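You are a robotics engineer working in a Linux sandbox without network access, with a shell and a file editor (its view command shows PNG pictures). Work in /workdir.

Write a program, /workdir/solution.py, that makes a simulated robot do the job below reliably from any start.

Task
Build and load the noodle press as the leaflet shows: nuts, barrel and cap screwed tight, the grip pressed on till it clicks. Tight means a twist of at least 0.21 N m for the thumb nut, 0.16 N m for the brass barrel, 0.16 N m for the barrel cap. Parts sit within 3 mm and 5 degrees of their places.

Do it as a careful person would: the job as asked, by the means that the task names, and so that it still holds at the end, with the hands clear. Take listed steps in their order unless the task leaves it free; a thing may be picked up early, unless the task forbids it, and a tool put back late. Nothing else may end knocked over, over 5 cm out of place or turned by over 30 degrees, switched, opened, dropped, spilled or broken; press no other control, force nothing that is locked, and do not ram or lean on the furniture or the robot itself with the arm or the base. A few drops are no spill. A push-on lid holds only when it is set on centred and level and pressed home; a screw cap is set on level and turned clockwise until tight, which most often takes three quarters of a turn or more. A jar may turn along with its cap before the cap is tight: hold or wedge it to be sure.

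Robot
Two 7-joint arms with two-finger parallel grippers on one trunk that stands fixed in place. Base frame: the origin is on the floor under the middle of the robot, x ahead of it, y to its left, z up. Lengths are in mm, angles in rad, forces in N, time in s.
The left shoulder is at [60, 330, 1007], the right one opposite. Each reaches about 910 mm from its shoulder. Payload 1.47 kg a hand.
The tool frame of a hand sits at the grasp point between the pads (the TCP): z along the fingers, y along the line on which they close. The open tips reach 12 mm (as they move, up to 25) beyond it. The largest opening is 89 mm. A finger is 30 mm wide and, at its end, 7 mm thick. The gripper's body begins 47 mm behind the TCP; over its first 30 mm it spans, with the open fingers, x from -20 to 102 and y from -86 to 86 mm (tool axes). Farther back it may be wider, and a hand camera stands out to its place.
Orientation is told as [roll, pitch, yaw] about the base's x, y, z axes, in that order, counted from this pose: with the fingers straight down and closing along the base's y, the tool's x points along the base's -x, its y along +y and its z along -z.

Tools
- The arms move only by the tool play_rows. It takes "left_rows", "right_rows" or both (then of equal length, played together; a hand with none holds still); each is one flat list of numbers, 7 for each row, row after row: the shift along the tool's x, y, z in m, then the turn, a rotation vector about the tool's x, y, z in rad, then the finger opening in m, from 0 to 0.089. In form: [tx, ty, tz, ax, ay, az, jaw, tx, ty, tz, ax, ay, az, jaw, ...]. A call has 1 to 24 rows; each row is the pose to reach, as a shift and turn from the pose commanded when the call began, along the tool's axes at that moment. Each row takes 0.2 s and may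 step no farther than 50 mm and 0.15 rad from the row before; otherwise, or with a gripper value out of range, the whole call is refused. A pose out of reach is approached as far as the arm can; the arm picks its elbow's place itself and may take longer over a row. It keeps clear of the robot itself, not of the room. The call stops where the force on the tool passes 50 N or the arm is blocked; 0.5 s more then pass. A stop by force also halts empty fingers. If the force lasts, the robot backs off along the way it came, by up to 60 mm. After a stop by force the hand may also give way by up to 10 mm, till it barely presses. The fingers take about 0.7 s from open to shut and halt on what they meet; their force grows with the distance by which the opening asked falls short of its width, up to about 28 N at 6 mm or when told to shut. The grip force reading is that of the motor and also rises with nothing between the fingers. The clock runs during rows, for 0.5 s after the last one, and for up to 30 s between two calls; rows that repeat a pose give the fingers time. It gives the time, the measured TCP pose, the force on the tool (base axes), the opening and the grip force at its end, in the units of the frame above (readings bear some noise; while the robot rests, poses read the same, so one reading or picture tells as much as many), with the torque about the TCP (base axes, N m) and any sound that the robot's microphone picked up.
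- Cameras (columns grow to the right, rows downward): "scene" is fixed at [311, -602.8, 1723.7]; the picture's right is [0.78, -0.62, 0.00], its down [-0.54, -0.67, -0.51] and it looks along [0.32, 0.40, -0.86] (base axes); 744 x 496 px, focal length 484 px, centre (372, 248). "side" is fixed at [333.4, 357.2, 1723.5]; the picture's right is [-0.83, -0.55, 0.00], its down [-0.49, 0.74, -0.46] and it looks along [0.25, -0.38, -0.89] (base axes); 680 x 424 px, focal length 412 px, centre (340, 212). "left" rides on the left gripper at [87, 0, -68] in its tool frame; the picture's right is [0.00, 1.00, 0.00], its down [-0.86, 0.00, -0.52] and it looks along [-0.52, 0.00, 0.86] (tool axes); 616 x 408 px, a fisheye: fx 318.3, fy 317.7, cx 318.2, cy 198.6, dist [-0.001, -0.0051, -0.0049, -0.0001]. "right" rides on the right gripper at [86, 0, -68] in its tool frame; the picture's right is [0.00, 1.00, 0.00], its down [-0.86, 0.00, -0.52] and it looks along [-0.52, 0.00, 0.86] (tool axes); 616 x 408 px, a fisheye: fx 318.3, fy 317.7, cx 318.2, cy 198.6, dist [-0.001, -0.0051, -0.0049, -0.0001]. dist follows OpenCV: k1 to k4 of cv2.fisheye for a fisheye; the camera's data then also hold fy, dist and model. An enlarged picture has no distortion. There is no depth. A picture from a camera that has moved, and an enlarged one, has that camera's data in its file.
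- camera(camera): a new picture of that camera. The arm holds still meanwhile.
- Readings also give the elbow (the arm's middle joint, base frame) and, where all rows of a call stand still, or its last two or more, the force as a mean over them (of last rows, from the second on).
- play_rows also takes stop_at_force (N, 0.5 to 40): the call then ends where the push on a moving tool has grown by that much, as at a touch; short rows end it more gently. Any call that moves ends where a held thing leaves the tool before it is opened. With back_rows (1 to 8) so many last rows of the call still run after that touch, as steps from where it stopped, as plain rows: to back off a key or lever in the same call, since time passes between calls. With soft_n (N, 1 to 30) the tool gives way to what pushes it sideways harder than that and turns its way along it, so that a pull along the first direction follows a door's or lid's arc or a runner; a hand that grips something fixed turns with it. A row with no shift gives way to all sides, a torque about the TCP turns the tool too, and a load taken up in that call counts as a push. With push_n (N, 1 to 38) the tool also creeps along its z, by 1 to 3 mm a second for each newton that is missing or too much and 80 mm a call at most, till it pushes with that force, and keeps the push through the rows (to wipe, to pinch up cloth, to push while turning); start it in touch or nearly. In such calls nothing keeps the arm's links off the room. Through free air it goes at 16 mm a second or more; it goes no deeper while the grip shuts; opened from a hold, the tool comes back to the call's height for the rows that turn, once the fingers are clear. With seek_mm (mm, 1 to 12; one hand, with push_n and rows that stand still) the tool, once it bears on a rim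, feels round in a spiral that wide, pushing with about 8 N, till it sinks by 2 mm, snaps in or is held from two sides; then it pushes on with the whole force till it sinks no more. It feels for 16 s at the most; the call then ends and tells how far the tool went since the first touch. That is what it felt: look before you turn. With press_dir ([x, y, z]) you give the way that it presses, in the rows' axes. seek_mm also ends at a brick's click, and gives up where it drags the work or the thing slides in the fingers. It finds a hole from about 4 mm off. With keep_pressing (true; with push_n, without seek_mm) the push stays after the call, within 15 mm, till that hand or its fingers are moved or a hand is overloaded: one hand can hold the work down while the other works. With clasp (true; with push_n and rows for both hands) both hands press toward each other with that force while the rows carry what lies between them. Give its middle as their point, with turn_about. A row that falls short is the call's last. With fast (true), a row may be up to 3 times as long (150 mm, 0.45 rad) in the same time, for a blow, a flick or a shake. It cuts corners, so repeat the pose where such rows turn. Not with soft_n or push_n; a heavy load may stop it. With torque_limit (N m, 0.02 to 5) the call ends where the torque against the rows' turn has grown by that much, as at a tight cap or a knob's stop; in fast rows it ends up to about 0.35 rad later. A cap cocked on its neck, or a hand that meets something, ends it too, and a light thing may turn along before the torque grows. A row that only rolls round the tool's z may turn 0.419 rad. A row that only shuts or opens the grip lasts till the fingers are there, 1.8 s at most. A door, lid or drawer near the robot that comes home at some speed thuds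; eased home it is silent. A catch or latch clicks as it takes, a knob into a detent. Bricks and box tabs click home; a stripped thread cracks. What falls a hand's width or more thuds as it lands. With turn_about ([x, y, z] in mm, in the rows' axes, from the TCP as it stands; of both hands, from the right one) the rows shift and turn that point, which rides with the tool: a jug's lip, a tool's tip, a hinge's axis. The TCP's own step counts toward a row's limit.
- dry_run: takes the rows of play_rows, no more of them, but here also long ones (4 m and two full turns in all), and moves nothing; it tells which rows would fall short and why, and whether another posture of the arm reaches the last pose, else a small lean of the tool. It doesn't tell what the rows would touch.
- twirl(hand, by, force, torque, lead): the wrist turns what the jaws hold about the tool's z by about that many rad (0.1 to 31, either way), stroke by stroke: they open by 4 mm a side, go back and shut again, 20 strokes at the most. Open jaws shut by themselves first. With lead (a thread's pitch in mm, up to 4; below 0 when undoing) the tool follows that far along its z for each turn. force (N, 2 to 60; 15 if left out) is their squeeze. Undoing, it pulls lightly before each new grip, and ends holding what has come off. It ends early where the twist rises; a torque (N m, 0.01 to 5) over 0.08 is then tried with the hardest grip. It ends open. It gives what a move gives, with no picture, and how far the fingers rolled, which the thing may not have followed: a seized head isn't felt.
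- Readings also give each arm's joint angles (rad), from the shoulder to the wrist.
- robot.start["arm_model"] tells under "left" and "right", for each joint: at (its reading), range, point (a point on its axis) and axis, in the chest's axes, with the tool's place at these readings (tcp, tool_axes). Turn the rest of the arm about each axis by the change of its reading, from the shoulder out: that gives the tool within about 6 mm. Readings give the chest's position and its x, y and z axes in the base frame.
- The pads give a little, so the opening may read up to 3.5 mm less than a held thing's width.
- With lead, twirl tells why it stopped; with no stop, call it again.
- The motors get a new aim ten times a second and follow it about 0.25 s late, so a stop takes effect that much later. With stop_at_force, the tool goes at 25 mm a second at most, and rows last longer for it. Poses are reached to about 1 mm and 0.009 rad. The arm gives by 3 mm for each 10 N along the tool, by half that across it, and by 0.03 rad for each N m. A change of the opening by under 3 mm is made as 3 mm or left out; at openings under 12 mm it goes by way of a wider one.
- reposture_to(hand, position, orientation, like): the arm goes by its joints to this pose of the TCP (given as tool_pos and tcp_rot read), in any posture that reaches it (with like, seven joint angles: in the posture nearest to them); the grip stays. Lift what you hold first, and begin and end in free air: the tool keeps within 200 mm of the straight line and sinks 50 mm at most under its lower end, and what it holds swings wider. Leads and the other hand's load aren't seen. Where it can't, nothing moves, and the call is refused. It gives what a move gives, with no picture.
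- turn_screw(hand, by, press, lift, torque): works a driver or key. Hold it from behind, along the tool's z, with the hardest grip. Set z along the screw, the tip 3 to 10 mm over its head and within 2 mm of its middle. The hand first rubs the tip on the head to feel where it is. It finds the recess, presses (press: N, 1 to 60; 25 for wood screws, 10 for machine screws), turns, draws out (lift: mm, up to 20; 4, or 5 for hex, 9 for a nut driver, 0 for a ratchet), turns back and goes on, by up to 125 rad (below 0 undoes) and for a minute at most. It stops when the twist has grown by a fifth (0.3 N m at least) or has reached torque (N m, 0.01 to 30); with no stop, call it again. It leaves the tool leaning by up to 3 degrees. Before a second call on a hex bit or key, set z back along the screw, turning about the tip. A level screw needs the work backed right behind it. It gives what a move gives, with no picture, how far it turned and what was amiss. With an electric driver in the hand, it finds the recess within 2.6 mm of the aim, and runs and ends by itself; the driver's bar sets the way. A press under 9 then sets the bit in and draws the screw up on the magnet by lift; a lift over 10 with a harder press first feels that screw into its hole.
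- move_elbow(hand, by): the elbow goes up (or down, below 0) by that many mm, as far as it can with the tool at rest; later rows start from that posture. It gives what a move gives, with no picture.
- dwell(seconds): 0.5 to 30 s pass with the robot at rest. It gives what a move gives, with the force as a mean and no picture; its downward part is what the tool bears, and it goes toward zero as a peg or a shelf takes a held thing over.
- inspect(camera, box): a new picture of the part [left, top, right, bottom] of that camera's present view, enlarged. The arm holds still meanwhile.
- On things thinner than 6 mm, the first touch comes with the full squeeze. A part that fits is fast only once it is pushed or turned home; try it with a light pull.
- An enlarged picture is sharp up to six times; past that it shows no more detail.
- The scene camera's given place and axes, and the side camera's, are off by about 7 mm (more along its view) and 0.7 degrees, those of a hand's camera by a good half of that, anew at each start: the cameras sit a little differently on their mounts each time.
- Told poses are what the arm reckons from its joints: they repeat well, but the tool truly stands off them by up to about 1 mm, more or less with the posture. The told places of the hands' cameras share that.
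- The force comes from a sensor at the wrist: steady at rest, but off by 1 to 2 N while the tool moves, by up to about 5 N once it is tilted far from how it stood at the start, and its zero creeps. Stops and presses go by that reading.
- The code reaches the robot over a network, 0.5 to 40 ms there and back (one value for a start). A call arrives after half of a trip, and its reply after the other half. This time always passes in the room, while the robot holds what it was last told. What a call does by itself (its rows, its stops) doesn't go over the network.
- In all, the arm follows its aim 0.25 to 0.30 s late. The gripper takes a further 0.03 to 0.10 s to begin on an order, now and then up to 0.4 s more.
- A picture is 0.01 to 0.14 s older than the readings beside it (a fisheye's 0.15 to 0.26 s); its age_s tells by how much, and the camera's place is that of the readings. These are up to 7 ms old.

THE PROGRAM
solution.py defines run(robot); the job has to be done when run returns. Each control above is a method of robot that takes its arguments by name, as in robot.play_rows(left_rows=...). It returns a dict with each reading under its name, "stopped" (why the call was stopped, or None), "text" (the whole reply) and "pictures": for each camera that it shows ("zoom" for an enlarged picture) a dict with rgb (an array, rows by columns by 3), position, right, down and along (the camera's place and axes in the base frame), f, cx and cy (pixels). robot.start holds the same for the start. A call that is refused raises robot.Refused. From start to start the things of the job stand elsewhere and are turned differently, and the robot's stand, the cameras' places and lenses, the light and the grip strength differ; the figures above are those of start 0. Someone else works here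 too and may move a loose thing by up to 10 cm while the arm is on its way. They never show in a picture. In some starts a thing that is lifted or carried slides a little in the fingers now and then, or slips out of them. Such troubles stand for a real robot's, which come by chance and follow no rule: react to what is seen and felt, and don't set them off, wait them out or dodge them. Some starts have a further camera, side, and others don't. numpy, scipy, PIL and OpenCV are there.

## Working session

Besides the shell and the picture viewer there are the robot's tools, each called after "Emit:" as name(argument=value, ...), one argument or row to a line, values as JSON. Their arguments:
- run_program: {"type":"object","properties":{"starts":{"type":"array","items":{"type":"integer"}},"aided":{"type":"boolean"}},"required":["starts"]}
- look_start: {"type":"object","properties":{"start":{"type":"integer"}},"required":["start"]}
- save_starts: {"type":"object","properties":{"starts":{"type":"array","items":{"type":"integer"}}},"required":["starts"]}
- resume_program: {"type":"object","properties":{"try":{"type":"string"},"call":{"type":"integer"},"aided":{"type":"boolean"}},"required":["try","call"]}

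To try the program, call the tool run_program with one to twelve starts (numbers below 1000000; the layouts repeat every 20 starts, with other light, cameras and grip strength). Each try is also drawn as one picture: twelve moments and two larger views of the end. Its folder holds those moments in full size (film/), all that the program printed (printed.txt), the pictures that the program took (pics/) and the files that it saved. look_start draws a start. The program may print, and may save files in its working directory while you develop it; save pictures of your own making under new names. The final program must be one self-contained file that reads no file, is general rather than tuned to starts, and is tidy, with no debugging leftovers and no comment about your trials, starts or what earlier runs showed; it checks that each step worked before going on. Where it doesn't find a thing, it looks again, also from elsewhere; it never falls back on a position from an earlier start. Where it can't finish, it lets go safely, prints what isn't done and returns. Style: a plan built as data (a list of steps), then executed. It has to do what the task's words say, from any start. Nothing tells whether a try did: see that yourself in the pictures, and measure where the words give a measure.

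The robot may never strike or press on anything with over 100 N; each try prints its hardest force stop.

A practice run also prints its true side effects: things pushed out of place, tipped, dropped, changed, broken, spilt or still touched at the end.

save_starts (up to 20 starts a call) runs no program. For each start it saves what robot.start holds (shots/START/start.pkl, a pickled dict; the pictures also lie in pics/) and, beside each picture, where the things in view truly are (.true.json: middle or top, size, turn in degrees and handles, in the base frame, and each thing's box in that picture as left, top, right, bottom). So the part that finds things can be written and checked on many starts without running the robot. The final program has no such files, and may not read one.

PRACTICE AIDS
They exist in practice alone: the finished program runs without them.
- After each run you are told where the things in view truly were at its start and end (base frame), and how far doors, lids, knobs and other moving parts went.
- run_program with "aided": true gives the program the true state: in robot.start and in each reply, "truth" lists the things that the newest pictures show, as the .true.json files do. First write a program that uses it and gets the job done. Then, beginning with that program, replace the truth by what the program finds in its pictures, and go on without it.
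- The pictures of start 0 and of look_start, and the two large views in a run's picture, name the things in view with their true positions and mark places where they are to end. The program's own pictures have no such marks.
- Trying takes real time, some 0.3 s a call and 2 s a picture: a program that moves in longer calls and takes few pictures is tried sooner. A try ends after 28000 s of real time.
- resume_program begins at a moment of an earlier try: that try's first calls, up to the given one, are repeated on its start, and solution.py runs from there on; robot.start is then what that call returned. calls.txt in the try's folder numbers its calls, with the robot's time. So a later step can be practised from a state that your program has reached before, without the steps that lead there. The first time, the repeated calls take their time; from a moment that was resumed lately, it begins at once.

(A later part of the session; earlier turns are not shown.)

```bash
cd /workdir && cat src/f_find.py src/g_scene.py
```

```text
# ---------------------------------------------------------------- finding things

MAIN_COLOUR = {kind: solids[0].colour for kind, solids in SHAPES.items()}
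SYMMETRY = {"base": THIRD, "yoke": THIRD, "rack": np.pi}
SURE = {kind: 0.33 if kind in ("base", "rack") else 0.45 for kind in SHAPES}
# The tilts, in degrees, with which a part may come to rest. Those that end at 90 are alike at both ends.
RESTS = {"cup": (0, 73, 180), "leg": (0, 90), "yoke": (0,), "nut": (0, 90, 180), "die": (0, 90), "barrel": (0, 94, 180),
         "dough": (0, 90), "plunger": (0, 103), "cap": (0, 90, 180), "grip": (0, 59, 90, 180)}


def upright(thing):
    return thing.axis[2] > 0.8


def plumb(thing):
    return thing.tilt < 0.05


def lying(thing):
    return abs(thing.axis[2]) <= 0.8


def turnable(thing):
    """Whether a turn about the vertical changes the thing's look."""
    return thing.kind in SYMMETRY or lying(thing)


def resting(kind, place, R):
    """A thing with these axes that rests on the table with its middle over a place."""
    thing = Thing(kind, Pose(place - R[:, 2] * HEIGHT[kind] / 2, R))
    return thing.shifted(UP * (TABLE_HEIGHT - thing.bottom))


def sight_step(thing, eye):
    """The shift along the line of sight that raises a thing by a millimetre."""
    return (eye - thing.middle) / (eye - thing.middle)[2]


def settled(thing, eye, others):
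    """A thing moved along the line of sight till it rests on the table or on one of the flat things there."""
    ray = sight_step(thing, eye)
    thing = thing.shifted(ray * (TABLE_HEIGHT - thing.bottom))
    flats = [other for other in others if other.kind in SYMMETRY and other.pose.p[2] < TABLE_HEIGHT + 5
             and span(other.middle - thing.middle) < 130]
    points = thing.points - 3 * unit(flat(thing.points - thing.middle)) + 0.5 * UP
    clear = (rise for rise in range(20)
             if all(other.hides(points + rise * ray, points + rise * ray + 20 * UP).mean() < 0.03 for other in flats))
    return thing.shifted(ray * next(clear, 20))


def face(picture, thing, solid):
    """The points of one of a thing's solids that show its colour; a mirror does where it mirrors the ceiling."""
    surface = solid.surface(2.5 if thing.kind == "leg" else RADIUS[thing.kind] / 8 + 1)
    points, normals = thing.pose.outer(surface[:, :3] + 0.3 * surface[:, 3:]), surface[:, 3:] @ thing.pose.R.T
    rays = unit(picture.pose.p - points)
    facing = np.sum(normals * rays, axis=1)
    points = points[(facing > 0.3) & ((2 * facing * normals[:, 2] - rays[:, 2] > 0.2) | (solid.colour != "mirror"))]
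    return points[~thing.hides(points, picture.pose.p)]


def face_middle(picture, thing):
    """The middle of what a thing shows in its main colour."""
    faces = [face(picture, thing, solid) for solid in thing.solids if solid.colour == MAIN_COLOUR[thing.kind]]
    return np.vstack([thing.middle, *faces]).mean(0)


def colour_share(picture, thing, others=()):
    """How much of a thing's surface shows in the right colour, and how much of it is in sight at all."""
    faces = [face(picture, thing, solid) for solid in thing.solids]
    right = np.concatenate([picture.coloured(solid.colour, picture.project(points[in_sight(picture, points, others)]))
                            for solid, points in zip(thing.solids, faces)])
    return right.sum() / max(len(right), 1), len(right) / max(sum(map(len, faces)), 1)


def match(picture, things, reach, swing=0.2, others=()):
    """Fits resting things near where they are believed to be; the first one's score tells how well."""
    motions = [SLIDE_X, SLIDE_Y, TURN_Z] if turnable(things[0]) else [SLIDE_X, SLIDE_Y]
    swept = sweep(picture, things, motions, [reach, reach, swing][:len(motions)], others, 20 - 5 * len(motions))
    if things[0].kind == "base":
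        swept = sweep(picture, snap(picture, swept, motions[:2], others)[0], [TURN_Z], [2 * swing], others, 60)
    things, found = max((snap(picture, start, motions, others) for start in (things, swept)), key=lambda fit: fit[1])
    colour, seen = colour_share(picture, things[0], [*things[1:], *others])
    return [replace(things[0], score=found * min(colour / 0.7, 1.0) * min(seen / 0.3, 1.0)), *things[1:]]


def recognise(picture, kind, tumbled, mark, others, yaw=0.0):
    """The best fit of a thing that shows round a mark; one that has tumbled may lie any way up or lean on something."""
    def best_of(guesses, reach, swing):
        fits = [match(picture, [settled(guess, picture.pose.p, others)], reach, swing, others)[0] for guess in guesses]
        return max(fits, key=lambda thing: thing.score)

    guesses, others = [], [other for other in others if span(other.middle - mark) < 200 + RADIUS[other.kind]]
    for tilt in RESTS[kind] if tumbled else [0]:
        period = SYMMETRY.get(kind, 0.1) if tilt % 180 == 0 else np.pi if RESTS[kind][-1] == 90 else 2 * np.pi
        for swing in np.arange(-period / 2, period / 2 - 0.01, rad(30)):
            guess = resting(kind, mark, turn(UP * (yaw + swing)) @ turn([0, rad(tilt), 0]))
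            guesses.append(guess.shifted(mark - face_middle(picture, guess)))
    best = leaning = best_of([best_of(guesses, 8 + RADIUS[kind] / 4, rad(17))], 5, 0.1)
    props = cloud(other for other in others if other.kind in SYMMETRY)
    if tumbled and span(props - best.middle).min(initial=np.inf) < max(RADIUS[kind], HEIGHT[kind] / 2) + 8:
        for lean in rad([18, 9, 5]):
            hinges = map(level, bearing(best.pose.R[:, 1]) + rad(np.arange(0, 360, 180 if lying(best) else 60)))
            leaning = best_of([leaning, *(leaning.at(leaning.pose.turned(lean * hinge, leaning.middle)) for hinge in hinges)],
                              8, 0.25)
    return leaning if leaning.score > 1.15 * best.score else best


def likely_marks(picture, kind, places, others):
    """Where over a grid of places there are patches of a kind's colour and size, the likeliest first."""
    cell = span(places[0, 1] - places[0, 0])
    marks = places + UP * min(HEIGHT[kind] * 0.7, 25 if kind in ("cup", "barrel", "dough", "grip") else 11)
    cover = picture.coloured(MAIN_COLOUR[kind], picture.project(marks)).astype(np.float32)
    cover[cover > 0] *= in_sight(picture, marks[cover > 0], [other for other in others if other.kind != "base"])
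    size = np.clip(RADIUS[kind] / 2, HEIGHT[kind] / 7, 25 if kind == "rack" else 45) / cell
    patch = cv2.GaussianBlur(cover, (0, 0), size) - 0.8 * cv2.GaussianBlur(cover, (0, 0), 2 * size)
    peaks = (patch > 0.04) & (patch == ndimage.maximum_filter(patch, int(2 * size) + 3))
    return marks[peaks][np.argsort(-patch[peaks])]


def overlaps(thing, other):
    """Whether two things would stand in each other."""
    points = np.vstack([other.points, other.middle])
    underside = thing.bottom + RADIUS[thing.kind] * abs(np.sin(2 * thing.tilt))
    points = points[(points[:, 2] > underside + 3) & (points[:, 2] < thing.points[:, 2].max() + 20)]
    nearest = span(points - thing.middle).min(initial=np.inf)
    return nearest < 0.7 * min(RADIUS[thing.kind], 28) and {thing.kind, other.kind} != {"leg", "rack"}


# ---------------------------------------------------------------- what is known of the scene

PARTS = {"base": 1, "yoke": 1, "rack": 1, "leg": 3, "cup": 1, "barrel": 1, "cap": 1, "dough": 1, "plunger": 1,
         "die": 1, "grip": 1, "nut": 3}


def segment_distance(points, a, b):
    share = np.clip((points - a) @ (b - a) / ((b - a) @ (b - a)), 0, 1)
    return np.linalg.norm(points - a - share[:, None] * (b - a), axis=1)


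class Lost(Trouble):
    """A thing is not where it was believed to be."""

    def __init__(self, thing):
        super().__init__(f"the {thing.kind} is not where it was")
        self.thing = thing


class Scene:
    """The table, the loose things on it, and the press as far as it is built.

    Tumbled kinds may lie any way up; refuted things were looked for closely and were not there.
    """

    def __init__(self, table):
        self.table = table
        self.loose = []
        self.press = []
        self.tumbled = {"barrel"}
        self.refuted = []

    @property
    def things(self):
        return self.press + self.loose

    @property
    def base(self):
        if not self.press:
            raise Trouble("the base is nowhere to be seen")
        return self.press[0]

    def without(self, *things):
        return [thing for thing in self.things if thing not in things]

    def near(self, thing):
        return [other for other in self.without(thing) if span(other.middle - thing.middle) < 130 + RADIUS[other.kind]]

    def missing(self, kind):
        return PARTS[kind] - sum(thing.kind == kind for thing in self.things)

    def incomplete(self):
        return any(map(self.missing, PARTS))

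    def group(self, thing):
        """A thing and all that moves along with it."""
        if thing in self.press:
            return self.press
        legs = [leg for leg in self.loose if leg.kind == "leg" and self.on_rack(leg)]
        return [thing, *legs] if thing.kind == "rack" else [thing]

    def on_rack(self, leg):
        return upright(leg) and abs(leg.pose.p[2] - self.table.z - RACK_TOP) < 2

    def forget(self, thing):
        self.loose = [other for other in self.loose if other not in self.group(thing)]
        self.refuted.append(thing)

    def move(self, thing, pose):
        pivot, vector = thing.pose.p, turn_vector(pose.R @ thing.pose.R.T)
        for member in self.group(thing):
            member.pose = member.pose.turned(vector, pivot).shifted(pose.p - pivot)

    def on_table(self, eye, point):
        """Whether a point lies over the table and is not seen against the leaflet."""
        table, sight = self.table, np.linspace(point, point + 400 * unit(eye - point), 30)
        return table.margin(point) > -25 and point @ table.inward > table.front - 8 and table.leaflet_distance(sight).min() > 5

    def places(self, near=None, reach=150.0):
        """A grid of places over the whole top, or near a point."""
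        table = self.table
        depths, asides = np.arange(-60, 560, 4.0), np.arange(table.ends[0] - 60, table.ends[1] + 60, 4.0)
        if near is not None:
            steps = np.arange(-reach, reach, 3.0)
            depths, asides = near @ table.inward - table.front + steps, near @ table.along + steps
        return table.place(*np.meshgrid(depths, asides))

    def sightings(self, picture, kind, others, near=None):
        """Things of a kind that a picture surely shows besides the others, the best fit first."""
        pegs = [rack.pose @ peg for rack in others if (rack.kind, kind) == ("rack", "leg") for peg in PEGS]
        on_table = partial(self.on_table, picture.pose.p)
        marks = filter(on_table, likely_marks(picture, kind, self.places(near, 150 + RADIUS[kind]), others))
        guesses = itertools.chain((match(picture, [Thing(kind, peg)], 12, others=others)[0] for peg in pegs),
                                  (recognise(picture, kind, kind in self.tumbled, mark, others)
                                   for mark in itertools.islice(marks, 5 + PARTS[kind])))
        found, wanted = [], PARTS[kind] - sum(other.kind == kind for other in others)
        while sum(thing.score > SURE[kind] + 0.12 for thing in found) < wanted and (guess := next(guesses, None)):
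            rivals = [thing for thing in found if overlaps(guess, thing)]
            refuted = [thing for thing in self.refuted if thing.kind == kind and abs(thing.tilt - guess.tilt) < 0.6]
            barred = others if picture.tool and guess.score > SURE[kind] + 0.2 else others + refuted
            if guess.score > max([SURE[kind]] + [rival.score for rival in rivals]):
                if on_table(guess.middle) and not any(overlaps(guess, other) for other in barred):
                    found = [thing for thing in found if thing not in rivals] + [guess]
        return sorted(found, key=lambda thing: -thing.score)[:wanted]

    def add_missing(self, picture):
        """Takes in the things not yet known that a picture shows; a fixed camera is first lined up on the base."""
        if self.press and not picture.tool:
            seen = match(picture, self.press, 35)[0]
            if seen.score > 0.85 * SURE["base"]:
                picture.pose = picture.pose.shifted(self.base.middle - seen.middle)
        for kind in PARTS:
            if self.missing(kind):
                found = self.sightings(picture, kind, self.things)
                (self.press if kind == "base" else self.loose).extend(found)
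                note("found", kind, *[f"{f.middle.round()} {np.degrees(f.tilt):.0f} {f.score:.2f}" for f in found])  # DEBUG

    def update(self, picture, near, carried=()):
        """Brings the things round a place up to date from a hand camera's picture; gives those that are gone."""
        gone = []
        for thing in [self.base, *self.loose]:
            group = self.group(thing)
            others = [other for other in self.near(thing) if other not in group] + [*carried]
            if span(thing.middle - near) < 190 + RADIUS[thing.kind] and colour_share(picture, thing, others)[1] > 0.6:
                seen = match(picture, group, 16 if thing.kind == "leg" else 22, others=others)[0]
                note("  update", thing.kind, (seen.middle - thing.middle)[:2].round(1), round(seen.score, 2))  # DEBUG
                if seen.score > 0.85 * SURE[thing.kind]:
                    self.move(thing, seen.pose)
                else:
                    gone.append(thing)
        for thing in list(gone):
            found = self.sightings(picture, thing.kind, [*self.without(*gone, *self.group(thing)), *carried], thing.middle)
            note("  gone", thing.kind, *[f"{f.middle.round()} {f.score:.2f}" for f in found])  # DEBUG
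            if found:
                self.move(thing, min(found, key=lambda other: np.linalg.norm(other.middle - thing.middle)).pose)
                gone.remove(thing)
        return gone

    def clearance(self, arm, pose, gap, points):
        """How far the hand and the forearm stay off the points, the table and the leaflet."""
        boxes, corners = hand_boxes(gap), hand_corners(pose, gap)
        joints = np.array([*pose.outer([[0, 0, -150], [0, 0, -WRIST_BACK - 25]]), *arm.posture(pose)[:2]])
        spaces = [corners[[2, 3, 4, 7, 8, 9, 10, 11, 12, 13, 14], :, 2].min() - self.table.z,
                  joints[:, 2].min() - 55 - self.table.z,
                  self.table.leaflet_distance(corners.reshape(-1, 3)).min() - 8,
                  self.table.leaflet_distance(joints).min() - 60]
        spaces += [segment_distance(points, a, b).min(initial=np.inf) - radius
                   for a, b, radius in zip(joints, joints[1:], (55, 70, 75))]
        local = pose.inner(points)
        local = local[np.all((local > (-90, -120, -180)) & (local < (140, 120, 55)), axis=1)][:, None]
        beyond = np.maximum(boxes[:, 0] - local, local - boxes[:, 1])
        return (np.linalg.norm(np.maximum(beyond, 0), axis=2) + np.minimum(beyond.max(2), 0)).min(initial=min(30, *spaces))
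```

```bash
cd /workdir && cat src/h_plan.py src/i_move.py
```

```text
# ---------------------------------------------------------------- choosing grasps


@dataclass(frozen=True)
class Hold:
    """How a part is taken."""
    width: float            # between the pads
    low: float              # the height on the part down to which the fingertips go
    floor: float            # the height on the part that a tilted finger's corner stays above
    waist: float            # the height on the part at which it is held when it is not upright
    tilt: float             # the most tilt, in degrees, with which it is brought to the press
    high: float = np.inf    # the height on the part that the fingertips go down to at any tilt
    aside: float = 0.0      # how far off the middle of the pads it is held
    turning: float = 0.0    # how much higher it is held for screwing, to keep the palm off the plunger's rod
    jaw: float = 0.0        # the opening asked for; soft things are only just touched


HOLDS = {
    "cup": Hold(81.2, 17, 10, 24, 35),
    "leg": Hold(18.0, 55, 40, 38, 40),
    "yoke": Hold(65.6, 2, 2, 7, 20, high=8.5, aside=9.5),
    "nut": Hold(29.8, 4, 2, 11, 30),
    "die": Hold(39.8, 9.5, 9.5, 11, 10, high=11.5),
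    "barrel": Hold(48.6, 45, 25, 45, 30),
    "dough": Hold(37.0, 20, 12, 21, 35, jaw=34.5),
    "plunger": Hold(11.0, 55, 42, 42, 40),
    "cap": Hold(56.0, 6, 3, 11, 20, turning=2),
    "grip": Hold(44.0, 10, 3, 20, 20),
}
TILTS = range(0, 66, 5)
SPARE = 9.0
HOVER = 100.0


@dataclass(frozen=True)
class Transfer:
    """A way to bring a thing to a goal: the arm, the tool's pose at the pick, and the thing's pose at the end."""
    cost: float
    arm: Arm
    pick: Pose
    goal: Pose


def open_gap(kind):
    return min(HOLDS[kind].width + 2 * SPARE, OPEN)


def grasp_pose(thing, heading, tilt):
    """The tool's pose for holding a thing."""
    hold, R = HOLDS[thing.kind], hand_axes(heading, tilt)
    if not upright(thing):
        waist = thing.pose.outer(UP * (hold.waist if lying(thing) else HEIGHT[thing.kind] - hold.waist))
        inward = R @ (15.5, 0, -min(0.6 * hold.waist, 16))
        corner = waist - inward * min((waist[2] - thing.bottom - 2.7) / inward[2], 1)
        return Pose(corner - R @ (-15.5, 0, fingertip(hold.width)), R)
    slope = R[:, 0] @ thing.axis
    aside = -np.clip(16 * slope, -8, 8)
    if hold.aside:
        aside = -hold.aside * np.sign(np.cos(3 * (heading - bearing(thing.pose.R[:, 0]))))
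    aside = min(aside, (hold.high - 2) / max(slope, 0.01) - 15.5)
    height = np.clip(hold.floor + 15.5 * abs(slope) + aside * slope, hold.low, hold.high)
    return Pose(thing.pose.outer(UP * height) - R @ (aside, 0, fingertip(hold.width)), R)


def turning_pose(thing, heading, tilt):
    return grasp_pose(thing, heading, tilt).raised(HOLDS[thing.kind].turning)


def headings(thing, arm):
    """The headings with which a thing can be taken; one that leans is taken on the sides that are equally high."""
    if lying(thing):
        return bearing(thing.axis) + np.array([np.pi, 0])
    turns = arm.azimuth(thing.middle) + rad(np.arange(-140, 141, 10))
    if thing.kind == "yoke":
        turns = bearing(thing.pose.R[:, 0]) + np.arange(6) * np.pi / 3
    return turns[abs(np.sin(turns - bearing(thing.axis))) * span(thing.axis) < 0.14]


def pose_cost(scene, arm, pose, gap, points, rise):
    """How awkward it is to come straight down to a pose from so far above it; infinite if it can't be done."""
    if not (arm.reaches(pose) and arm.reaches(pose.raised(rise))):
        return np.inf
    points = points[points[:, 2] > hand_corners(pose, gap)[..., 2].min() - 2]
    space = min(scene.clearance(arm, pose.raised(height), gap, points) for height in (0, 30, 65))
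    if space < 2.5:
        return np.inf
    return (0.2 * max(18 - space, 0) ** 2 + 2 * abs(arm.swing(pose)) + 0.5 * max(15 - arm.slack(pose), 0)
            + 60 * max(0.4 - arm.posture(pose).bend, 0))


def picks(scene, thing, arm, tilt, points):
    """The costs and tool poses with which an arm can take a thing at this tilt, the best first."""
    poses = [grasp_pose(thing, heading, tilt) for heading in headings(thing, arm)]
    costs = [pose_cost(scene, arm, pose, open_gap(thing.kind), points, 60) for pose in poses]
    return [(costs[index] + np.degrees(tilt), poses[index]) for index in np.argsort(costs) if costs[index] < np.inf]


def pick_cost(scene, arms, thing, obstacles):
    """How awkward the best way to take a thing is."""
    points = cloud(obstacles)
    return min((cost for arm in arms for tilt in TILTS for cost, _ in picks(scene, thing, arm, rad(tilt), points)),
               default=np.inf)


def best_transfer(scene, arms, thing, goals, tilts, rise=60.0):
    """The least awkward way to bring a thing to one of the goals, or None."""
    best, points = Transfer(np.inf, None, None, None), cloud(scene.without(thing))
    for tilt, arm in itertools.product(tilts, arms):
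        options = picks(scene, thing, arm, rad(tilt), points) if tilt < best.cost else []
        for cost, pick in options[:6 if turnable(thing) else 1]:
            for goal in goals:
                place = goal @ thing.pose.inverse() @ pick
                if place.R[2, 2] < -0.3 and cost < best.cost:
                    total = cost + pose_cost(scene, arm, place, min(HOLDS[thing.kind].width + 10, OPEN), points, rise)
                    best = min(best, Transfer(total, arm, pick, goal), key=lambda transfer: transfer.cost)
    return best if best.arm else None


def spins(pose, step, pivot=None):
    """A pose turned about the vertical by all multiples of so many degrees."""
    return [pose.turned(UP * rad(yaw), pivot) for yaw in range(0, 360, step)]


def turned_goals(thing, pose):
    """A goal with all the turns about the vertical that leave the thing's fit the same."""
    return spins(pose, 120 if thing.kind == "yoke" else 10)


def free_places(scene, thing, arms, count=12):
    """Places on the table where a thing can wait, roomy and within easy reach of the arms; the best first."""
    table = scene.table
    places = table.place(*np.meshgrid(np.arange(RADIUS[thing.kind] + 40, 340, 15), np.arange(*table.ends, 15)))
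    places = np.array([place for place in places.reshape(-1, 3) if table.margin(place) > RADIUS[thing.kind] + 30])
    room = cKDTree(flat(cloud(scene.without(thing)))).query(flat(places))[0] - RADIUS[thing.kind]
    costs = np.where(room > 22, 2 * np.maximum(70 - room, 0), np.inf) + np.maximum(210 - span(places - scene.base.middle), 0)
    for arm in arms:
        distance = span(places - arm.shoulder)
        costs += np.maximum(distance - 660, 0) + 0.1 * abs(distance - 500)
    chosen = []
    while len(chosen) < count and costs.min() < np.inf:
        chosen.append(places[np.argmin(costs)])
        costs[span(places - chosen[-1]) < 40] = np.inf
    return chosen


def righting_transfer(scene, arms, thing):
    """A way to tip a thing up, on to its foot if one roll of the forearm goes that far; or None."""
    if upright(thing):
        return None
    angle = max(thing.tilt - rad(rest) for rest in RESTS[thing.kind] if thing.tilt - rad(rest) < rad(113))
    options, points = [], cloud(scene.without(thing))
    for arm in arms:
        starts = [(cost, pick) for tilt in TILTS if rad(tilt + 45) > min(angle, rad(109))
                  for cost, pick in picks(scene, thing, arm, rad(tilt), points)
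                  if cost < tilt + 35 and pick.R[:, 0] @ flat(thing.axis) < 0.01 and abs(arm.swing(pick)) > rad(35)]
        places = free_places(scene, thing, [arm]) if starts else []
        for (cost, pick), place, swing in itertools.product(starts[:4], places, range(40, 111, 23)):
            yaw = arm.azimuth(place) + np.sign(arm.swing(pick)) * rad(swing) - heading_of(pick.R)
            goal = resting(thing.kind, place, turn(UP * yaw) @ turn(-angle * pick.R[:, 1]) @ thing.pose.R).pose
            end = goal @ thing.pose.inverse() @ pick
            options.append(Transfer(cost + pose_cost(scene, arm, end, open_gap(thing.kind), points, 60), arm, pick, goal))
    return min((option for option in options if option.cost < np.inf), key=lambda option: option.cost, default=None)


def staging_transfer(scene, arms, thing, onward=None):
    """A way to bring a thing to a free place, one from which onward() finds a way on; or None."""
    options, present, points = [], thing.pose, cloud(scene.without(thing))
    builder = min(arms, key=lambda arm: span(scene.base.middle - arm.shoulder))
    for arm in [arm for arm in arms if any(picks(scene, thing, arm, rad(tilt), points) for tilt in TILTS)]:
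        enough = len(options) + 4
        for place in free_places(scene, thing, [arm, builder]):
            pose = resting(thing.kind, place, np.eye(3) if upright(thing) else thing.pose.R).pose
            across = arm.azimuth(place) - bearing(thing.axis) + rad([100, -100])
            choices = [[pose.turned(UP * yaw, place)] for yaw in across] if lying(thing) else [spins(pose, 15)]
            for goals in choices:
                first = best_transfer(scene, [arm], thing, goals, TILTS) if len(options) < enough else None
                if first:
                    thing.pose = first.goal
                    second = onward() if onward else first
                    thing.pose = present
                    options += [replace(first, cost=first.cost + second.cost)] if second else []
    return min(options, key=lambda transfer: transfer.cost, default=None)


# ---------------------------------------------------------------- moving about and looking

# Swing and tilt in degrees; then how far above its lowest view, short of the thing and beside it the hand stands.
CALIBRATION_VIEWS = ((140, 0, 100, 0, 0), (140, 0, 0, 0, 0), (70, 0, 0, 10, 0), (0, 25, 20, 60, 90), (0, 25, 0, 40, -70),
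                     (-70, 0, 0, 10, 0), (-140, 0, 0, 0, 0))


class Observer:
    """Moves the arms through free air and keeps the scene up to date."""

    def __init__(self, robot):
        self.link = Link(robot)
        self.arms = [Arm(self.link, side) for side in ("right", "left")]
        self.cameras = [camera for camera in ("scene", "side") if camera in robot.start["pictures"]]
        self.scene = Scene(Table(Picture(robot.start["pictures"]["scene"])))

    def way(self, arm, goal, gap):
        """The lowest way to a pose, swinging round the shoulder, that keeps well clear of everything.

        A load climbs gently from where the hand has just looked; farther off, things may have been moved.
        """
        scene, points = self.scene, cloud(self.scene.things)
        tree = cKDTree(points)

        @lru_cache(maxsize=None)
        def space(*polar):
            pose = arm.from_polar(polar)
            loads = [thing.points for thing in arm.carried(pose)]
            return min([scene.clearance(arm, pose, gap, points), arm.lowest(pose, gap) - scene.table.z]
                       + [min(tree.query(load)[0].min(), scene.table.leaflet_distance(load).min()) for load in loads])

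        def line(a, b):
            return np.linspace(a, b, int(np.max(abs(b - a) / (0.04, 25, 25, 0.25, 0.15))) + 2)

        start, end, distance = arm.polar(arm.pose, True), arm.polar(goal), span(goal.p - arm.pose.p)
        needs = min(1.0, space(*start) - 3), 20.0, min(1.0, space(*end) - 3)
        if distance < 10 and max(abs(end - start)[3:]) < 0.05:
            needs = [min(needs)] * 3
        hang = max(pose.p[2] - arm.lowest(pose, gap) for pose in (arm.pose, goal))
        track, cruise = line(start, end), (scene.table.z + 105 + hang) * (distance > 70)
        heights = np.full(len(track), max(start[2], end[2], cruise))
        if arm.held and cruise:
            heights = np.minimum(np.linspace(start[2], start[2] + distance / 2, len(track)), cruise)
            heights[[0, -1]] = start[2], max(end[2], heights[-1])
        for _ in range(20):
            track[:, 2] = np.minimum(np.maximum.accumulate(heights), np.maximum.accumulate(heights[::-1])[::-1])
            tight = [space(*polar) <= needs[1] for polar in track]
            heights = track[:, 2] + 20 * ndimage.binary_dilation(tight)
        legs = line(start, track[0])[1:], track, line(track[-1], end)[:-1]
        if not all(space(*polar) > need for leg, need in zip(legs, needs) for polar in leg):
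            raise Trouble(f"there is no free way for the {arm.side} arm")
        return [arm.from_polar(polar) for polar in np.vstack(legs)] + [goal]

    def travel(self, arm, goal, jaw=None):
        """Brings a hand to a pose with the other arm out of the way; an empty arm that is contorted starts afresh."""
        for other in self.arms:
            if other is not arm:
                self.park(other)
        for afresh in (span(goal.p - arm.pose.p) > 100, True):
            if afresh and not arm.held and arm.contorted():
                self.park(arm)
            arm.go(*self.way(arm, goal, max(arm.gap, jaw or 0)), speed=130 if arm.held else 200, jaw=jaw)
            if arm.held or not arm.wrist_flipped():
                break
        arm.lift_elbow()
        note("  travel", arm.side, goal.p.round(), "joints", arm.reading("joint angles"), "off", (arm.pose.p - goal.p).round(1))  # DEBUG

    def park(self, arm):
        """Swings an arm aside and gives it back its plain posture, with the elbow on top."""
        if not arm.parked:
            azimuth = bearing(self.scene.table.inward) + np.sign(arm.shoulder[1]) * rad(70)
            pose = arm.from_polar([azimuth, 280, 1100, 0, 0])
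            if arm.wrist_flipped():
                arm.go(self.above(arm, arm.pose, 50), self.above(arm, arm.pose, pose.p[2] - arm.pose.p[2]))
            else:
                arm.go(*self.way(arm, pose, arm.gap))
            if max(abs(arm.reading("joint angles")[[2, 4]])) > 0.3:
                self.link.call("reposture_to", hand=arm.side, position=pose.p.tolist(),
                               orientation=Rotation.from_matrix(pose.R @ FINGERS_DOWN).as_euler("xyz").tolist(),
                               like=[float(-arm.roll_sign * azimuth), -0.68, 0, 2.24, 0, 1.58, 0])
            arm.parked = True

    def nearest_arm(self, place):
        return min(self.arms, key=lambda arm: span(place - arm.shoulder))

    def hover(self, arm, place, swing=0.0):
        """Brings a hand camera over a place; tells whether there is room for that."""
        scene, points = self.scene, cloud(self.scene.things)
        height = points[span(points - place) < 170, 2].max(initial=scene.table.z + 90) + 60
        pose = arm.from_polar([arm.azimuth(place), max(span(place - arm.shoulder), 300), height, swing, 0])
        if room := scene.clearance(arm, pose, OPEN, points) > 20:
            self.travel(arm, pose, OPEN)
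        return room

    def survey(self, near=UP, wary=False):
        """Looks for all that is not known yet: with the fixed cameras, then by hand, beginning near a place.

        If it is wary, it takes a second look at each find.
        """
        scene, table = self.scene, self.scene.table
        top, spots = (table.place(*np.meshgrid(depths, np.arange(table.ends[0] + step / 2, table.ends[1], step))).reshape(-1, 3)
                      for depths, step in ((np.arange(10, 480, 30), 30), ([80, 220, 350], 170)))

        def pictures():
            for camera in self.cameras:
                for arm in sorted(self.arms, key=lambda arm: arm.parked):
                    self.park(arm)
                yield self.link.mosaic(camera, np.vstack([top, top + 80 * UP]))
            for spot in sorted(spots, key=lambda spot: span(spot - near)):
                arm = self.nearest_arm(spot)
                if span(spot - arm.shoulder) < 850 and self.hover(arm, spot):
                    yield arm.look()

        views = pictures()
        while scene.incomplete() and (picture := next(views, None)):
            known = scene.things
            scene.add_missing(picture)
            keep("survey", picture, scene.things)  # DEBUG
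            for thing in scene.without(*known) if wary else ():
                try:
                    self.look_over(thing)
                except Lost:
                    scene.forget(thing)

    def look_over(self, thing):
        """Brings the nearer hand over a thing, if there is room, and makes sure of where the thing is."""
        arm = self.nearest_arm(thing.middle)
        if self.hover(arm, thing.middle):
            self.glance(arm, thing)

    def calibrate(self, arm):
        """Finds how a hand camera truly sits, from views all round the base or, if that is too far, another thing."""
        scene = self.scene
        thing = min([scene.base, *(thing for thing in scene.loose if thing.kind in ("yoke", "cup", "cap", "dough", "nut"))],
                    key=lambda thing: max(span(thing.middle - arm.shoulder) - 690, 0) - RADIUS[thing.kind])
        first, pictures = thing.middle, []
        motions = [SLIDE_X, SLIDE_Y, SLIDE_Z] + ([TURN_Z] if turnable(thing) else [])

        def fit(picture, reach):
            seen = sweep(picture, match(picture, [thing], reach, others=scene.without(thing)), motions[:3], [3, 3, 10])
            return snap(picture, seen, motions, scene.without(thing))[0][0]

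        height = max(cloud(scene.group(thing))[:, 2].max() + 70, scene.table.z + 135)
        for swing, tilt, rise, short, aside in CALIBRATION_VIEWS:
            radius = span(thing.middle - arm.shoulder) - short
            view = [arm.azimuth(thing.middle) + aside / radius, radius, height + rise, rad(swing), rad(tilt)]
            self.travel(arm, arm.from_polar(view), OPEN)
            if not pictures:
                seen = match(arm.look(), [thing], 40)[0]
                if seen.score > SURE[thing.kind] and not any(other.mount_error for other in self.arms):
                    for other in scene.things:
                        other.pose = other.pose.shifted(seen.middle - first)
                self.glance(arm, thing)
            pictures.append(arm.look(thing.points, 15))
        error, sightings = Pose(np.zeros(3)), [fit(picture, 18) for picture in pictures]
        for _ in range(2):
            change, seen, miss = mount_error(pictures, sightings)
            error = change @ error
            for picture in pictures:
                picture.remount(change)
            sightings = [snap(picture, [seen], motions, scene.without(thing))[0][0] for picture in pictures]
        note("calibrated", arm.side, "on", thing.kind, error.p, np.degrees(turn_vector(error.R)), "miss", round(miss, 2), "z", round(seen.pose.p[2], 1), truly(seen), *[(s.pose.p - seen.pose.p).round(1) for s in sightings])  # DEBUG
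        [keep(f"cal{n}", p, [s]) for n, (p, s) in enumerate(zip(pictures, sightings))]  # DEBUG
        if miss > 0.6:
            raise Trouble(f"the views of the {arm.side} camera do not agree")
        arm.mount_error = error
        scene.move(thing, seen.pose.raised(thing.pose.p[2] - seen.pose.p[2]))

    def glance(self, arm, thing):
        """Makes sure with the hand camera that a thing and its neighbours are still where they were."""
        scene = self.scene
        picture = arm.look()
        gone = scene.update(picture, thing.middle, arm.carried())
        keep("glance", picture, scene.things)  # DEBUG
        if thing in gone:
            raise Lost(thing)

    def examine(self, arm, thing):
        """Takes a close look at which way up a thing lies and, if it is a leg, whether it stands on the rack."""
        scene = self.scene
        picture, others = arm.look(thing.points, 25), scene.near(thing)
        known = match(picture, [thing], 6, 0.1, others)[0]
        mark, ray = face_middle(picture, known), sight_step(known, picture.pose.p)
        fits = [recognise(picture, thing.kind, thing.kind in scene.tumbled, mark, others, bearing(thing.axis))]
        if thing.kind == "leg":
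            fits += [match(picture, [known.shifted(ray * (scene.table.z + top - known.bottom))], 6, 0.1, others)[0]
                     for top in (0, RACK_TOP)]
        seen = max(fits, key=lambda fit: fit.score)
        note("  examine", thing.kind, round(known.score, 2), [round(fit.score, 2) for fit in fits], round(np.degrees(seen.tilt)), truly(seen))  # DEBUG
        keep("examine", picture, [seen], others)  # DEBUG
        if seen.score > max(1.15 * known.score, 0.7 * SURE[thing.kind]):
            thing.pose = seen.pose

    def measure(self, arm, thing, reach=6.0):
        """Takes a close look at a loose thing, or at a part of the press; gives how far it stood off."""
        scene, before = self.scene, thing.points
        picture, others = arm.look(thing.points, reach + 6), scene.near(thing) + arm.carried()
        seen = match(picture, [thing], reach, 0.08, others)[0]
        note("  measure", thing.kind, (seen.middle - thing.middle)[:2].round(1), round(seen.score, 2), truly(seen))  # DEBUG
        keep("measure", picture, [seen], others)  # DEBUG
        if seen.score < 0.7 * SURE[thing.kind]:
            return np.inf
        scene.move(thing, seen.pose)
        return span(thing.points - before).max()
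```

```bash
cd /workdir && cat src/j_hand.py src/l_run.py; cat dev/dbg.py dev/build.sh dev/kv.py dev/resume.sh dev/ed.py
```

```text
# ---------------------------------------------------------------- handling the parts

SIDE_GIVE = 0.15


class Handler(Observer):
    """Picks things up, carries them and sets them down."""

    @staticmethod
    def approach(arm, thing, pose):
        """Comes down from just above with the open fingers on either side of a thing."""
        if arm.follow([pose.raised(arm.pose.p[2] - pose.p[2] - 4), pose], 25, stop_at_force=5)["stopped"]:
            raise Trouble(f"the fingers met something on their way to the {thing.kind}")

    @staticmethod
    def shut(arm, thing):
        hold = HOLDS[thing.kind]
        spread = 0 if upright(thing) else 0.15 * hold.width
        if hold.jaw:
            arm.rest(3, hold.width + 4)
        arm.rest(3 if hold.jaw else 1, hold.jaw)
        if not -6.5 - spread < arm.gap - hold.width < 2 + spread:
            raise Trouble(f"the fingers did not shut on the {thing.kind}")

    def pick(self, thing, plan):
        """Takes a loose thing in the way that the plan gives for where it lies; gives that transfer."""
        for _ in range(5):
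            transfer = plan()
            if not transfer:
                raise Trouble(f"the {thing.kind} cannot be taken where it lies")
            arm, before = transfer.arm, thing.pose
            note("pick", thing.kind, arm.side, "cost", round(transfer.cost), "swing, tilt", np.degrees(arm.polar(transfer.pick)[3:]).round())  # DEBUG
            if not arm.mount_error:
                self.calibrate(arm)
                continue
            self.travel(arm, self.above(arm, transfer.pick, HOVER), OPEN)
            self.glance(arm, thing)
            if thing.kind in (*self.scene.tumbled, "leg"):
                self.examine(arm, thing)
            self.measure(arm, thing)
            transfer = plan()
            if not transfer or transfer.arm is not arm or span(thing.pose.p - before.p) > 25:
                continue
            heading, tilt, gap = heading_of(transfer.pick.R), tilt_of(transfer.pick.R), open_gap(thing.kind)
            rise = thing.points[:, 2].max() + 8 - hand_corners(transfer.pick, gap)[0, :, 2].min()
            self.travel(arm, transfer.pick.raised(rise), gap)
            if self.measure(arm, thing, 4) > 3:
                continue
            pose = grasp_pose(thing, min(headings(thing, arm), key=lambda h: abs(wrap(h - heading))), tilt)
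            self.approach(arm, thing, pose)
            self.shut(arm, thing)
            note("  grasp", thing.kind, "gap", arm.gap, "grip", arm.reading("gripper_force"), "force", arm.force, "off", pose.inner(arm.pose.p))  # DEBUG
            self.scene.loose.remove(thing)
            arm.held, arm.hold = thing, arm.pose.inverse() @ thing.pose
            arm.hold = arm.hold.shifted((0, -arm.hold.outer(UP * HOLDS[thing.kind].low)[1], 0))
            arm.go(arm.pose.raised(35), speed=50)
            if self.check_hold(arm) < 6:
                return transfer
            self.set_down(arm, thing.pose)
        raise Trouble(f"the {thing.kind} does not stay in its place")

    @staticmethod
    def above(arm, pose, height):
        return arm.from_polar(arm.polar(pose.raised(height)))

    @staticmethod
    def holds(arm):
        """Whether the thing is still held: the fingers stand apart and, if it is soft, show it between them."""
        thing, hold = arm.carried()[0], HOLDS[arm.held.kind]
        return arm.gap > 0.45 * hold.width and (not hold.jaw or colour_share(arm.look(thing.points, 12), thing)[0] > 0.4)

    def check_hold(self, arm):
        """Makes sure that the thing is still held; follows it if it has slid between the fingers, and gives how far."""
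        thing = arm.carried()[0]
        if not self.holds(arm):
            raise Trouble(f"the {thing.kind} slipped out of the fingers")
        picture = arm.look(thing.points, 14)
        arm.hold = arm.pose.inverse() @ slid(picture, thing).pose
        note("  hold", thing.kind, "gap", arm.gap, truly(arm.carried()[0]))  # DEBUG
        keep("hold", picture, arm.carried())  # DEBUG
        return thing.middle[2] - arm.carried()[0].middle[2]

    def tool_for(self, arm, goal):
        """The tool's pose that brings the held thing to a goal."""
        return goal @ arm.hold.inverse()

    @staticmethod
    def lower(arm, pose, firm=0.0):
        """Lets the held thing down to a pose, giving way sideways, till it bears; gives how far above that it ends.

        It does so gently unless it is within the firm distance of the pose. A thing that slips out counts as down.
        """
        free, stalls, above = arm.force, 0, arm.pose.p[2] - pose.p[2]
        while stalls < 2 and above > 1.5:
            target = pose.raised(max(above - 30, 4) if above > 8 else -8)
            stopped = arm.follow([target], 25 if 8 < above < firm else 8, stop_at_force=5 if above < firm else 3)["stopped"]
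            if "left the tool" in str(stopped):
                return 0.0
            before, above, push = above, arm.pose.p[2] - pose.p[2], arm.force - free
            stalls += above > before - 0.45
            note("  lower: above", round(above, 1), "aside", (arm.pose.p - pose.p)[:2], "push", push, bool(stopped))  # DEBUG
            if span(push) > 1.5:
                pose = pose.shifted(flat(arm.pose.p - pose.p) + SIDE_GIVE * flat(push))
        return above

    def release(self, arm, rise):
        """Lets go and draws the hand straight up."""
        arm.rest(3, arm.gap + 11)
        arm.held = None
        arm.go(arm.pose.raised(min(rise, 30)), self.above(arm, arm.pose, rise), speed=100)

    def set_down(self, arm, goal):
        """Lets the held thing down on the place right under it."""
        thing = arm.held
        if self.lower(arm, self.tool_for(arm, goal)) > 12:
            raise Trouble(f"the {thing.kind} did not come down on the table")
        thing.pose = goal
        self.scene.loose.append(thing)
        self.release(arm, HEIGHT[thing.kind] + 30)

    def put_down(self, arm, goal):
        """Carries the held thing to a place on the table."""
        scene, thing = self.scene, arm.held
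        self.travel(arm, self.above(arm, self.tool_for(arm, goal), 95))
        scene.update(arm.look(), goal.p, arm.carried())
        if cKDTree(flat(cloud(scene.things))).query(flat(thing.at(goal).points))[0].min() < 8:
            raise Trouble(f"the place for the {thing.kind} is no longer free")
        arm.go(self.tool_for(arm, goal).raised(30), speed=100)
        self.check_hold(arm)
        self.set_down(arm, goal)

    def relocate(self, thing, plan):
        """Brings a thing to another place or attitude on the table."""
        transfer = self.pick(thing, plan)
        self.put_down(transfer.arm, transfer.goal)

    def put_aside(self, arm):
        """Sets the held thing down on a free place, the way up it was found."""
        scene, thing, points = self.scene, arm.held, cloud(self.scene.things)
        goals = [goal for place in free_places(scene, thing, [arm])
                 for goal in spins(resting(thing.kind, place, thing.pose.R).pose, 20, place)]
        costs = [pose_cost(scene, arm, self.tool_for(arm, goal), open_gap(thing.kind), points, 60) for goal in goals]
        if min(costs, default=np.inf) == np.inf:
            raise Trouble(f"there is no place to put the {thing.kind} down")
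        self.put_down(arm, goals[np.argmin(costs)])

    def withdraw(self, arm):
        """Draws a hand straight up until it is over everything, with what it still holds."""
        if arm.held:
            arm.rest()
            arm.held = arm.held if self.holds(arm) else None
        if not arm.held and arm.jaw < arm.gap + 1:
            arm.rest(3, arm.gap + 11)
        points, lowest = cloud(self.scene.things), arm.lowest(arm.pose, arm.gap)
        rise = points[span(points - arm.pose.p) < 130, 2].max(initial=self.scene.table.z + 50) + 25 - lowest
        if rise > 0:
            arm.follow([self.above(arm, arm.pose, height) for height in np.linspace(0, rise, 6)[1:]], 50, still=2)

    def recover(self, trouble):
        """Frees the hands after a trouble and finds what has gone astray."""
        scene, place = self.scene, min(self.arms, key=lambda arm: arm.parked).pose.p
        for arm in self.arms:
            if not arm.parked:
                self.withdraw(arm)
        if isinstance(trouble, Lost):
            scene.forget(trouble.thing)
        for arm in self.arms:
            if arm.held:
                self.put_aside(arm)
        scene.tumbled.update(kind for kind in RESTS if scene.missing(kind))
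        self.survey(place, wary=True)


# ---------------------------------------------------------------- the plan

PLAN = [
    Step("cup", meets=18, rests=16, seat=16, shows=0.3, play=1.9),
    *[Step("leg", meets=118, rests=16, seat=16, on_stud=True)] * 3,
    Step("yoke", meets=118, rests=91, seat=91, shows=0.3),
    *[Step("nut", meets=118, rests=111, seat=104, on_stud=True, twist=0.21, pitch=1.25)] * 3,
    Step("die", meets=111, rests=104, seat=104),
    Step("barrel", meets=120, rests=109, seat=104, twist=0.16, pitch=2.0, shows=0.3),
    Step("dough", meets=179, rests=167, seat=120, firm=0, strays=True),
    Step("plunger", meets=179, rests=167, seat=155, shows=0.4),
    Step("cap", meets=242, rests=175, seat=170, on_rod=True, twist=0.16, pitch=2.0, firm=42),
    Step("grip", meets=242, rests=231, seat=230, on_rod=True, clicks=True, firm=0, shows=0.3),
]


def run(robot):
    builder, done = Builder(robot), 0
    try:
        builder.survey()
        builder.persist(partial(builder.set_up, PLAN))
        for step in PLAN:
            checkpoint(builder)  # DEBUG
            builder.perform(step)
            done += 1
    except Trouble as trouble:
        print(f"Stopped because {trouble}. Not done: {', '.join(step.kind for step in PLAN[done:])}.")
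    builder.retire()
import pickle,time,sys
np.set_printoptions(precision=2,suppress=True,linewidth=200,legacy='1.25')
class DBG: calls=0; extra=0; t=0; truth={}; file=None; pics=0; quiet=False
def note(*a):
    if DBG.quiet: return
    DBG.file=DBG.file or open('log.txt','w')
    print(f'[{DBG.calls} {DBG.t:.0f}s]',*a,file=DBG.file,flush=True)
def trace_call(link,name,args,reply):
    DBG.calls+=1; DBG.t=link.readings.get('time_s',0)
    if reply.get('pictures'): DBG.pics+=1
    if reply.get('truth'): DBG.truth=reply['truth']
    extra=[l for l in reply['text'].split('\n') if l.strip() and not l.startswith(('left','right','time_s','chest','truth'))]
    extra=[l for l in extra if 'changed by as much as was asked' not in l and 'stops so far' not in l]
    if name not in('camera','inspect') and (extra or name!='play_rows'): note('   >',name,' | '.join(extra)[:400])
NAMES={'base':'press base','cup':'catching cup','yoke':'press yoke','leg':'press leg','die':'noodle die','dough':'dough roll','plunger':'press plunger','nut':'thumb nut','barrel':'brass barrel','cap':'barrel cap','grip':'plunger grip','rack':'peg board'}
def truly(thing):
    L=[t for t in DBG.truth if t['name']==NAMES[thing.kind]]
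    if not L: return ''
    t=min(L,key=lambda t:np.linalg.norm(t['centre']-thing.middle)); c=np.array(t['centre'])
    if thing.kind=='yoke': c=c-18*level(rad(t['yaw']+90))
    return f"(belief-truth {(thing.middle-c).round(1)} z{t['foot_top_z']} yaw {t['yaw']} tilt {t['tilt']})"
def pack(pic):
    d=dict(pic.data); d['rgb']=cv2.imencode('.png',pic.rgb)[1]
    return dict(data=d,pose=(pic.pose.p,pic.pose.R),tool=pic.tool and (pic.tool.p,pic.tool.R),gap=pic.gap)
def keep(tag,pic,things,others=()):
    if DBG.quiet: return
    f=lambda L:[(t.kind,t.pose.p,t.pose.R,t.score) for t in L]
    pickle.dump((pack(pic),f(things),f(others),DBG.truth),open(f'k{DBG.calls:04d}_{tag}.pkl','wb'))
def checkpoint(B):
    S=B.scene; P=lambda p:p and (p.p,p.R)
    pickle.dump((S.table.__dict__|{'leaflet':P(S.table.leaflet)},[[(t.kind,t.pose.p,t.pose.R) for t in L] for L in(S.press,S.loose)],[P(a.mount_error) for a in B.arms],DBG.calls),open(f'state{len(S.press)-1:02d}_{DBG.calls}.pkl','wb'))
    note('==== step',len(S.press)-1)
def restore(robot,blob):
    for c in ('left','right','scene'):
        if c not in robot.start.setdefault('pictures',{}): robot.start['pictures'][c]=robot.camera(camera=c)['pictures'][c]; DBG.extra+=1
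    T,(press,loose),errs,DBG.calls=pickle.loads(blob); B=Builder(robot); S=B.scene; DBG.calls+=DBG.extra
    S.table.__dict__.update(T|{'leaflet':T['leaflet'] and Pose(*T['leaflet'])})
    S.press,S.loose=[[Thing(k,Pose(p,R)) for k,p,R in L] for L in(press,loose)]
    for a,e in zip(B.arms,errs): a.mount_error=e and Pose(*e)
    return B
#!/bin/bash
# usage: build.sh [extra files] -> solution.py with debugging; build.sh final -> clean solution.py
cd /workdir; cat src/*.py dev/dbg.py > dev/sol.py
if [ "$1" = final ]; then cat src/*.py | grep -v '# DEBUG$' > solution.py; else cat dev/sol.py "$@" > solution.py; fi
import sys; sys.path.insert(0,'/workdir/dev')
from dv import *
DBG.quiet=True
def loadk(f):
    p,a,b,tr=pickle.load(open(f,'rb')); g=lambda L:[Thing(k,Pose(P,R),s) for k,P,R,s in L]
    return unpack(p),g(a),g(b),tr
def kfiles(run,keys):
    return [f for k in keys for f in sorted(glob.glob(f'/workdir/runs/*{run}/k{int(k):04d}_*.pkl' if k.isdigit() else f'/workdir/runs/*{run}/k*_{k}.pkl'))]
if __name__=='__main__':
    cols,size=int(sys.argv[1]),int(sys.argv[2]); ims=[]
    for spec in sys.argv[3:]:
        run,keys=spec.split(':')
        for f in kfiles(run,keys.split(',')):
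            p,a,b,tr=loadk(f); ims.append(label(overlay(p,a,b,k=1.5,n=500) if a else p.rgb.copy(),f.split('start')[1][:-4],30,1))
    montage(ims,cols,size)
#!/bin/bash
# usage: resume.sh statefile [script with def go(B)]
cd /workdir; { echo "BLOB=__import__('base64').b64decode('$(base64 -w0 $1)')"; if [ -n "$2" ]; then cat $2; else printf 'def go(B):\n    for step in PLAN[len(B.scene.press)-1:]: checkpoint(B); B.perform(step)\n'; fi; printf 'def run(robot): go(restore(robot,BLOB))\n'; } > /tmp/res.py; dev/build.sh /tmp/res.py; python -c "import solution"; ls $1
import glob
def sub(name,old,new,count=1):
    f=glob.glob(f'/workdir/src/{name}_*.py')[0] if len(name)==1 else name; s=open(f).read()
    assert old in s,(f,old); open(f,'w').write(s.replace(old,new) if count==0 else s.replace(old,new,count))
def between(name,a,b,new):
    f=glob.glob(f'/workdir/src/{name}_*.py')[0] if len(name)==1 else name; s=open(f).read()
    i=s.index(a); j=s.index(b,i+1) if b else len(s); open(f,'w').write(s[:i]+new+s[j:])
```

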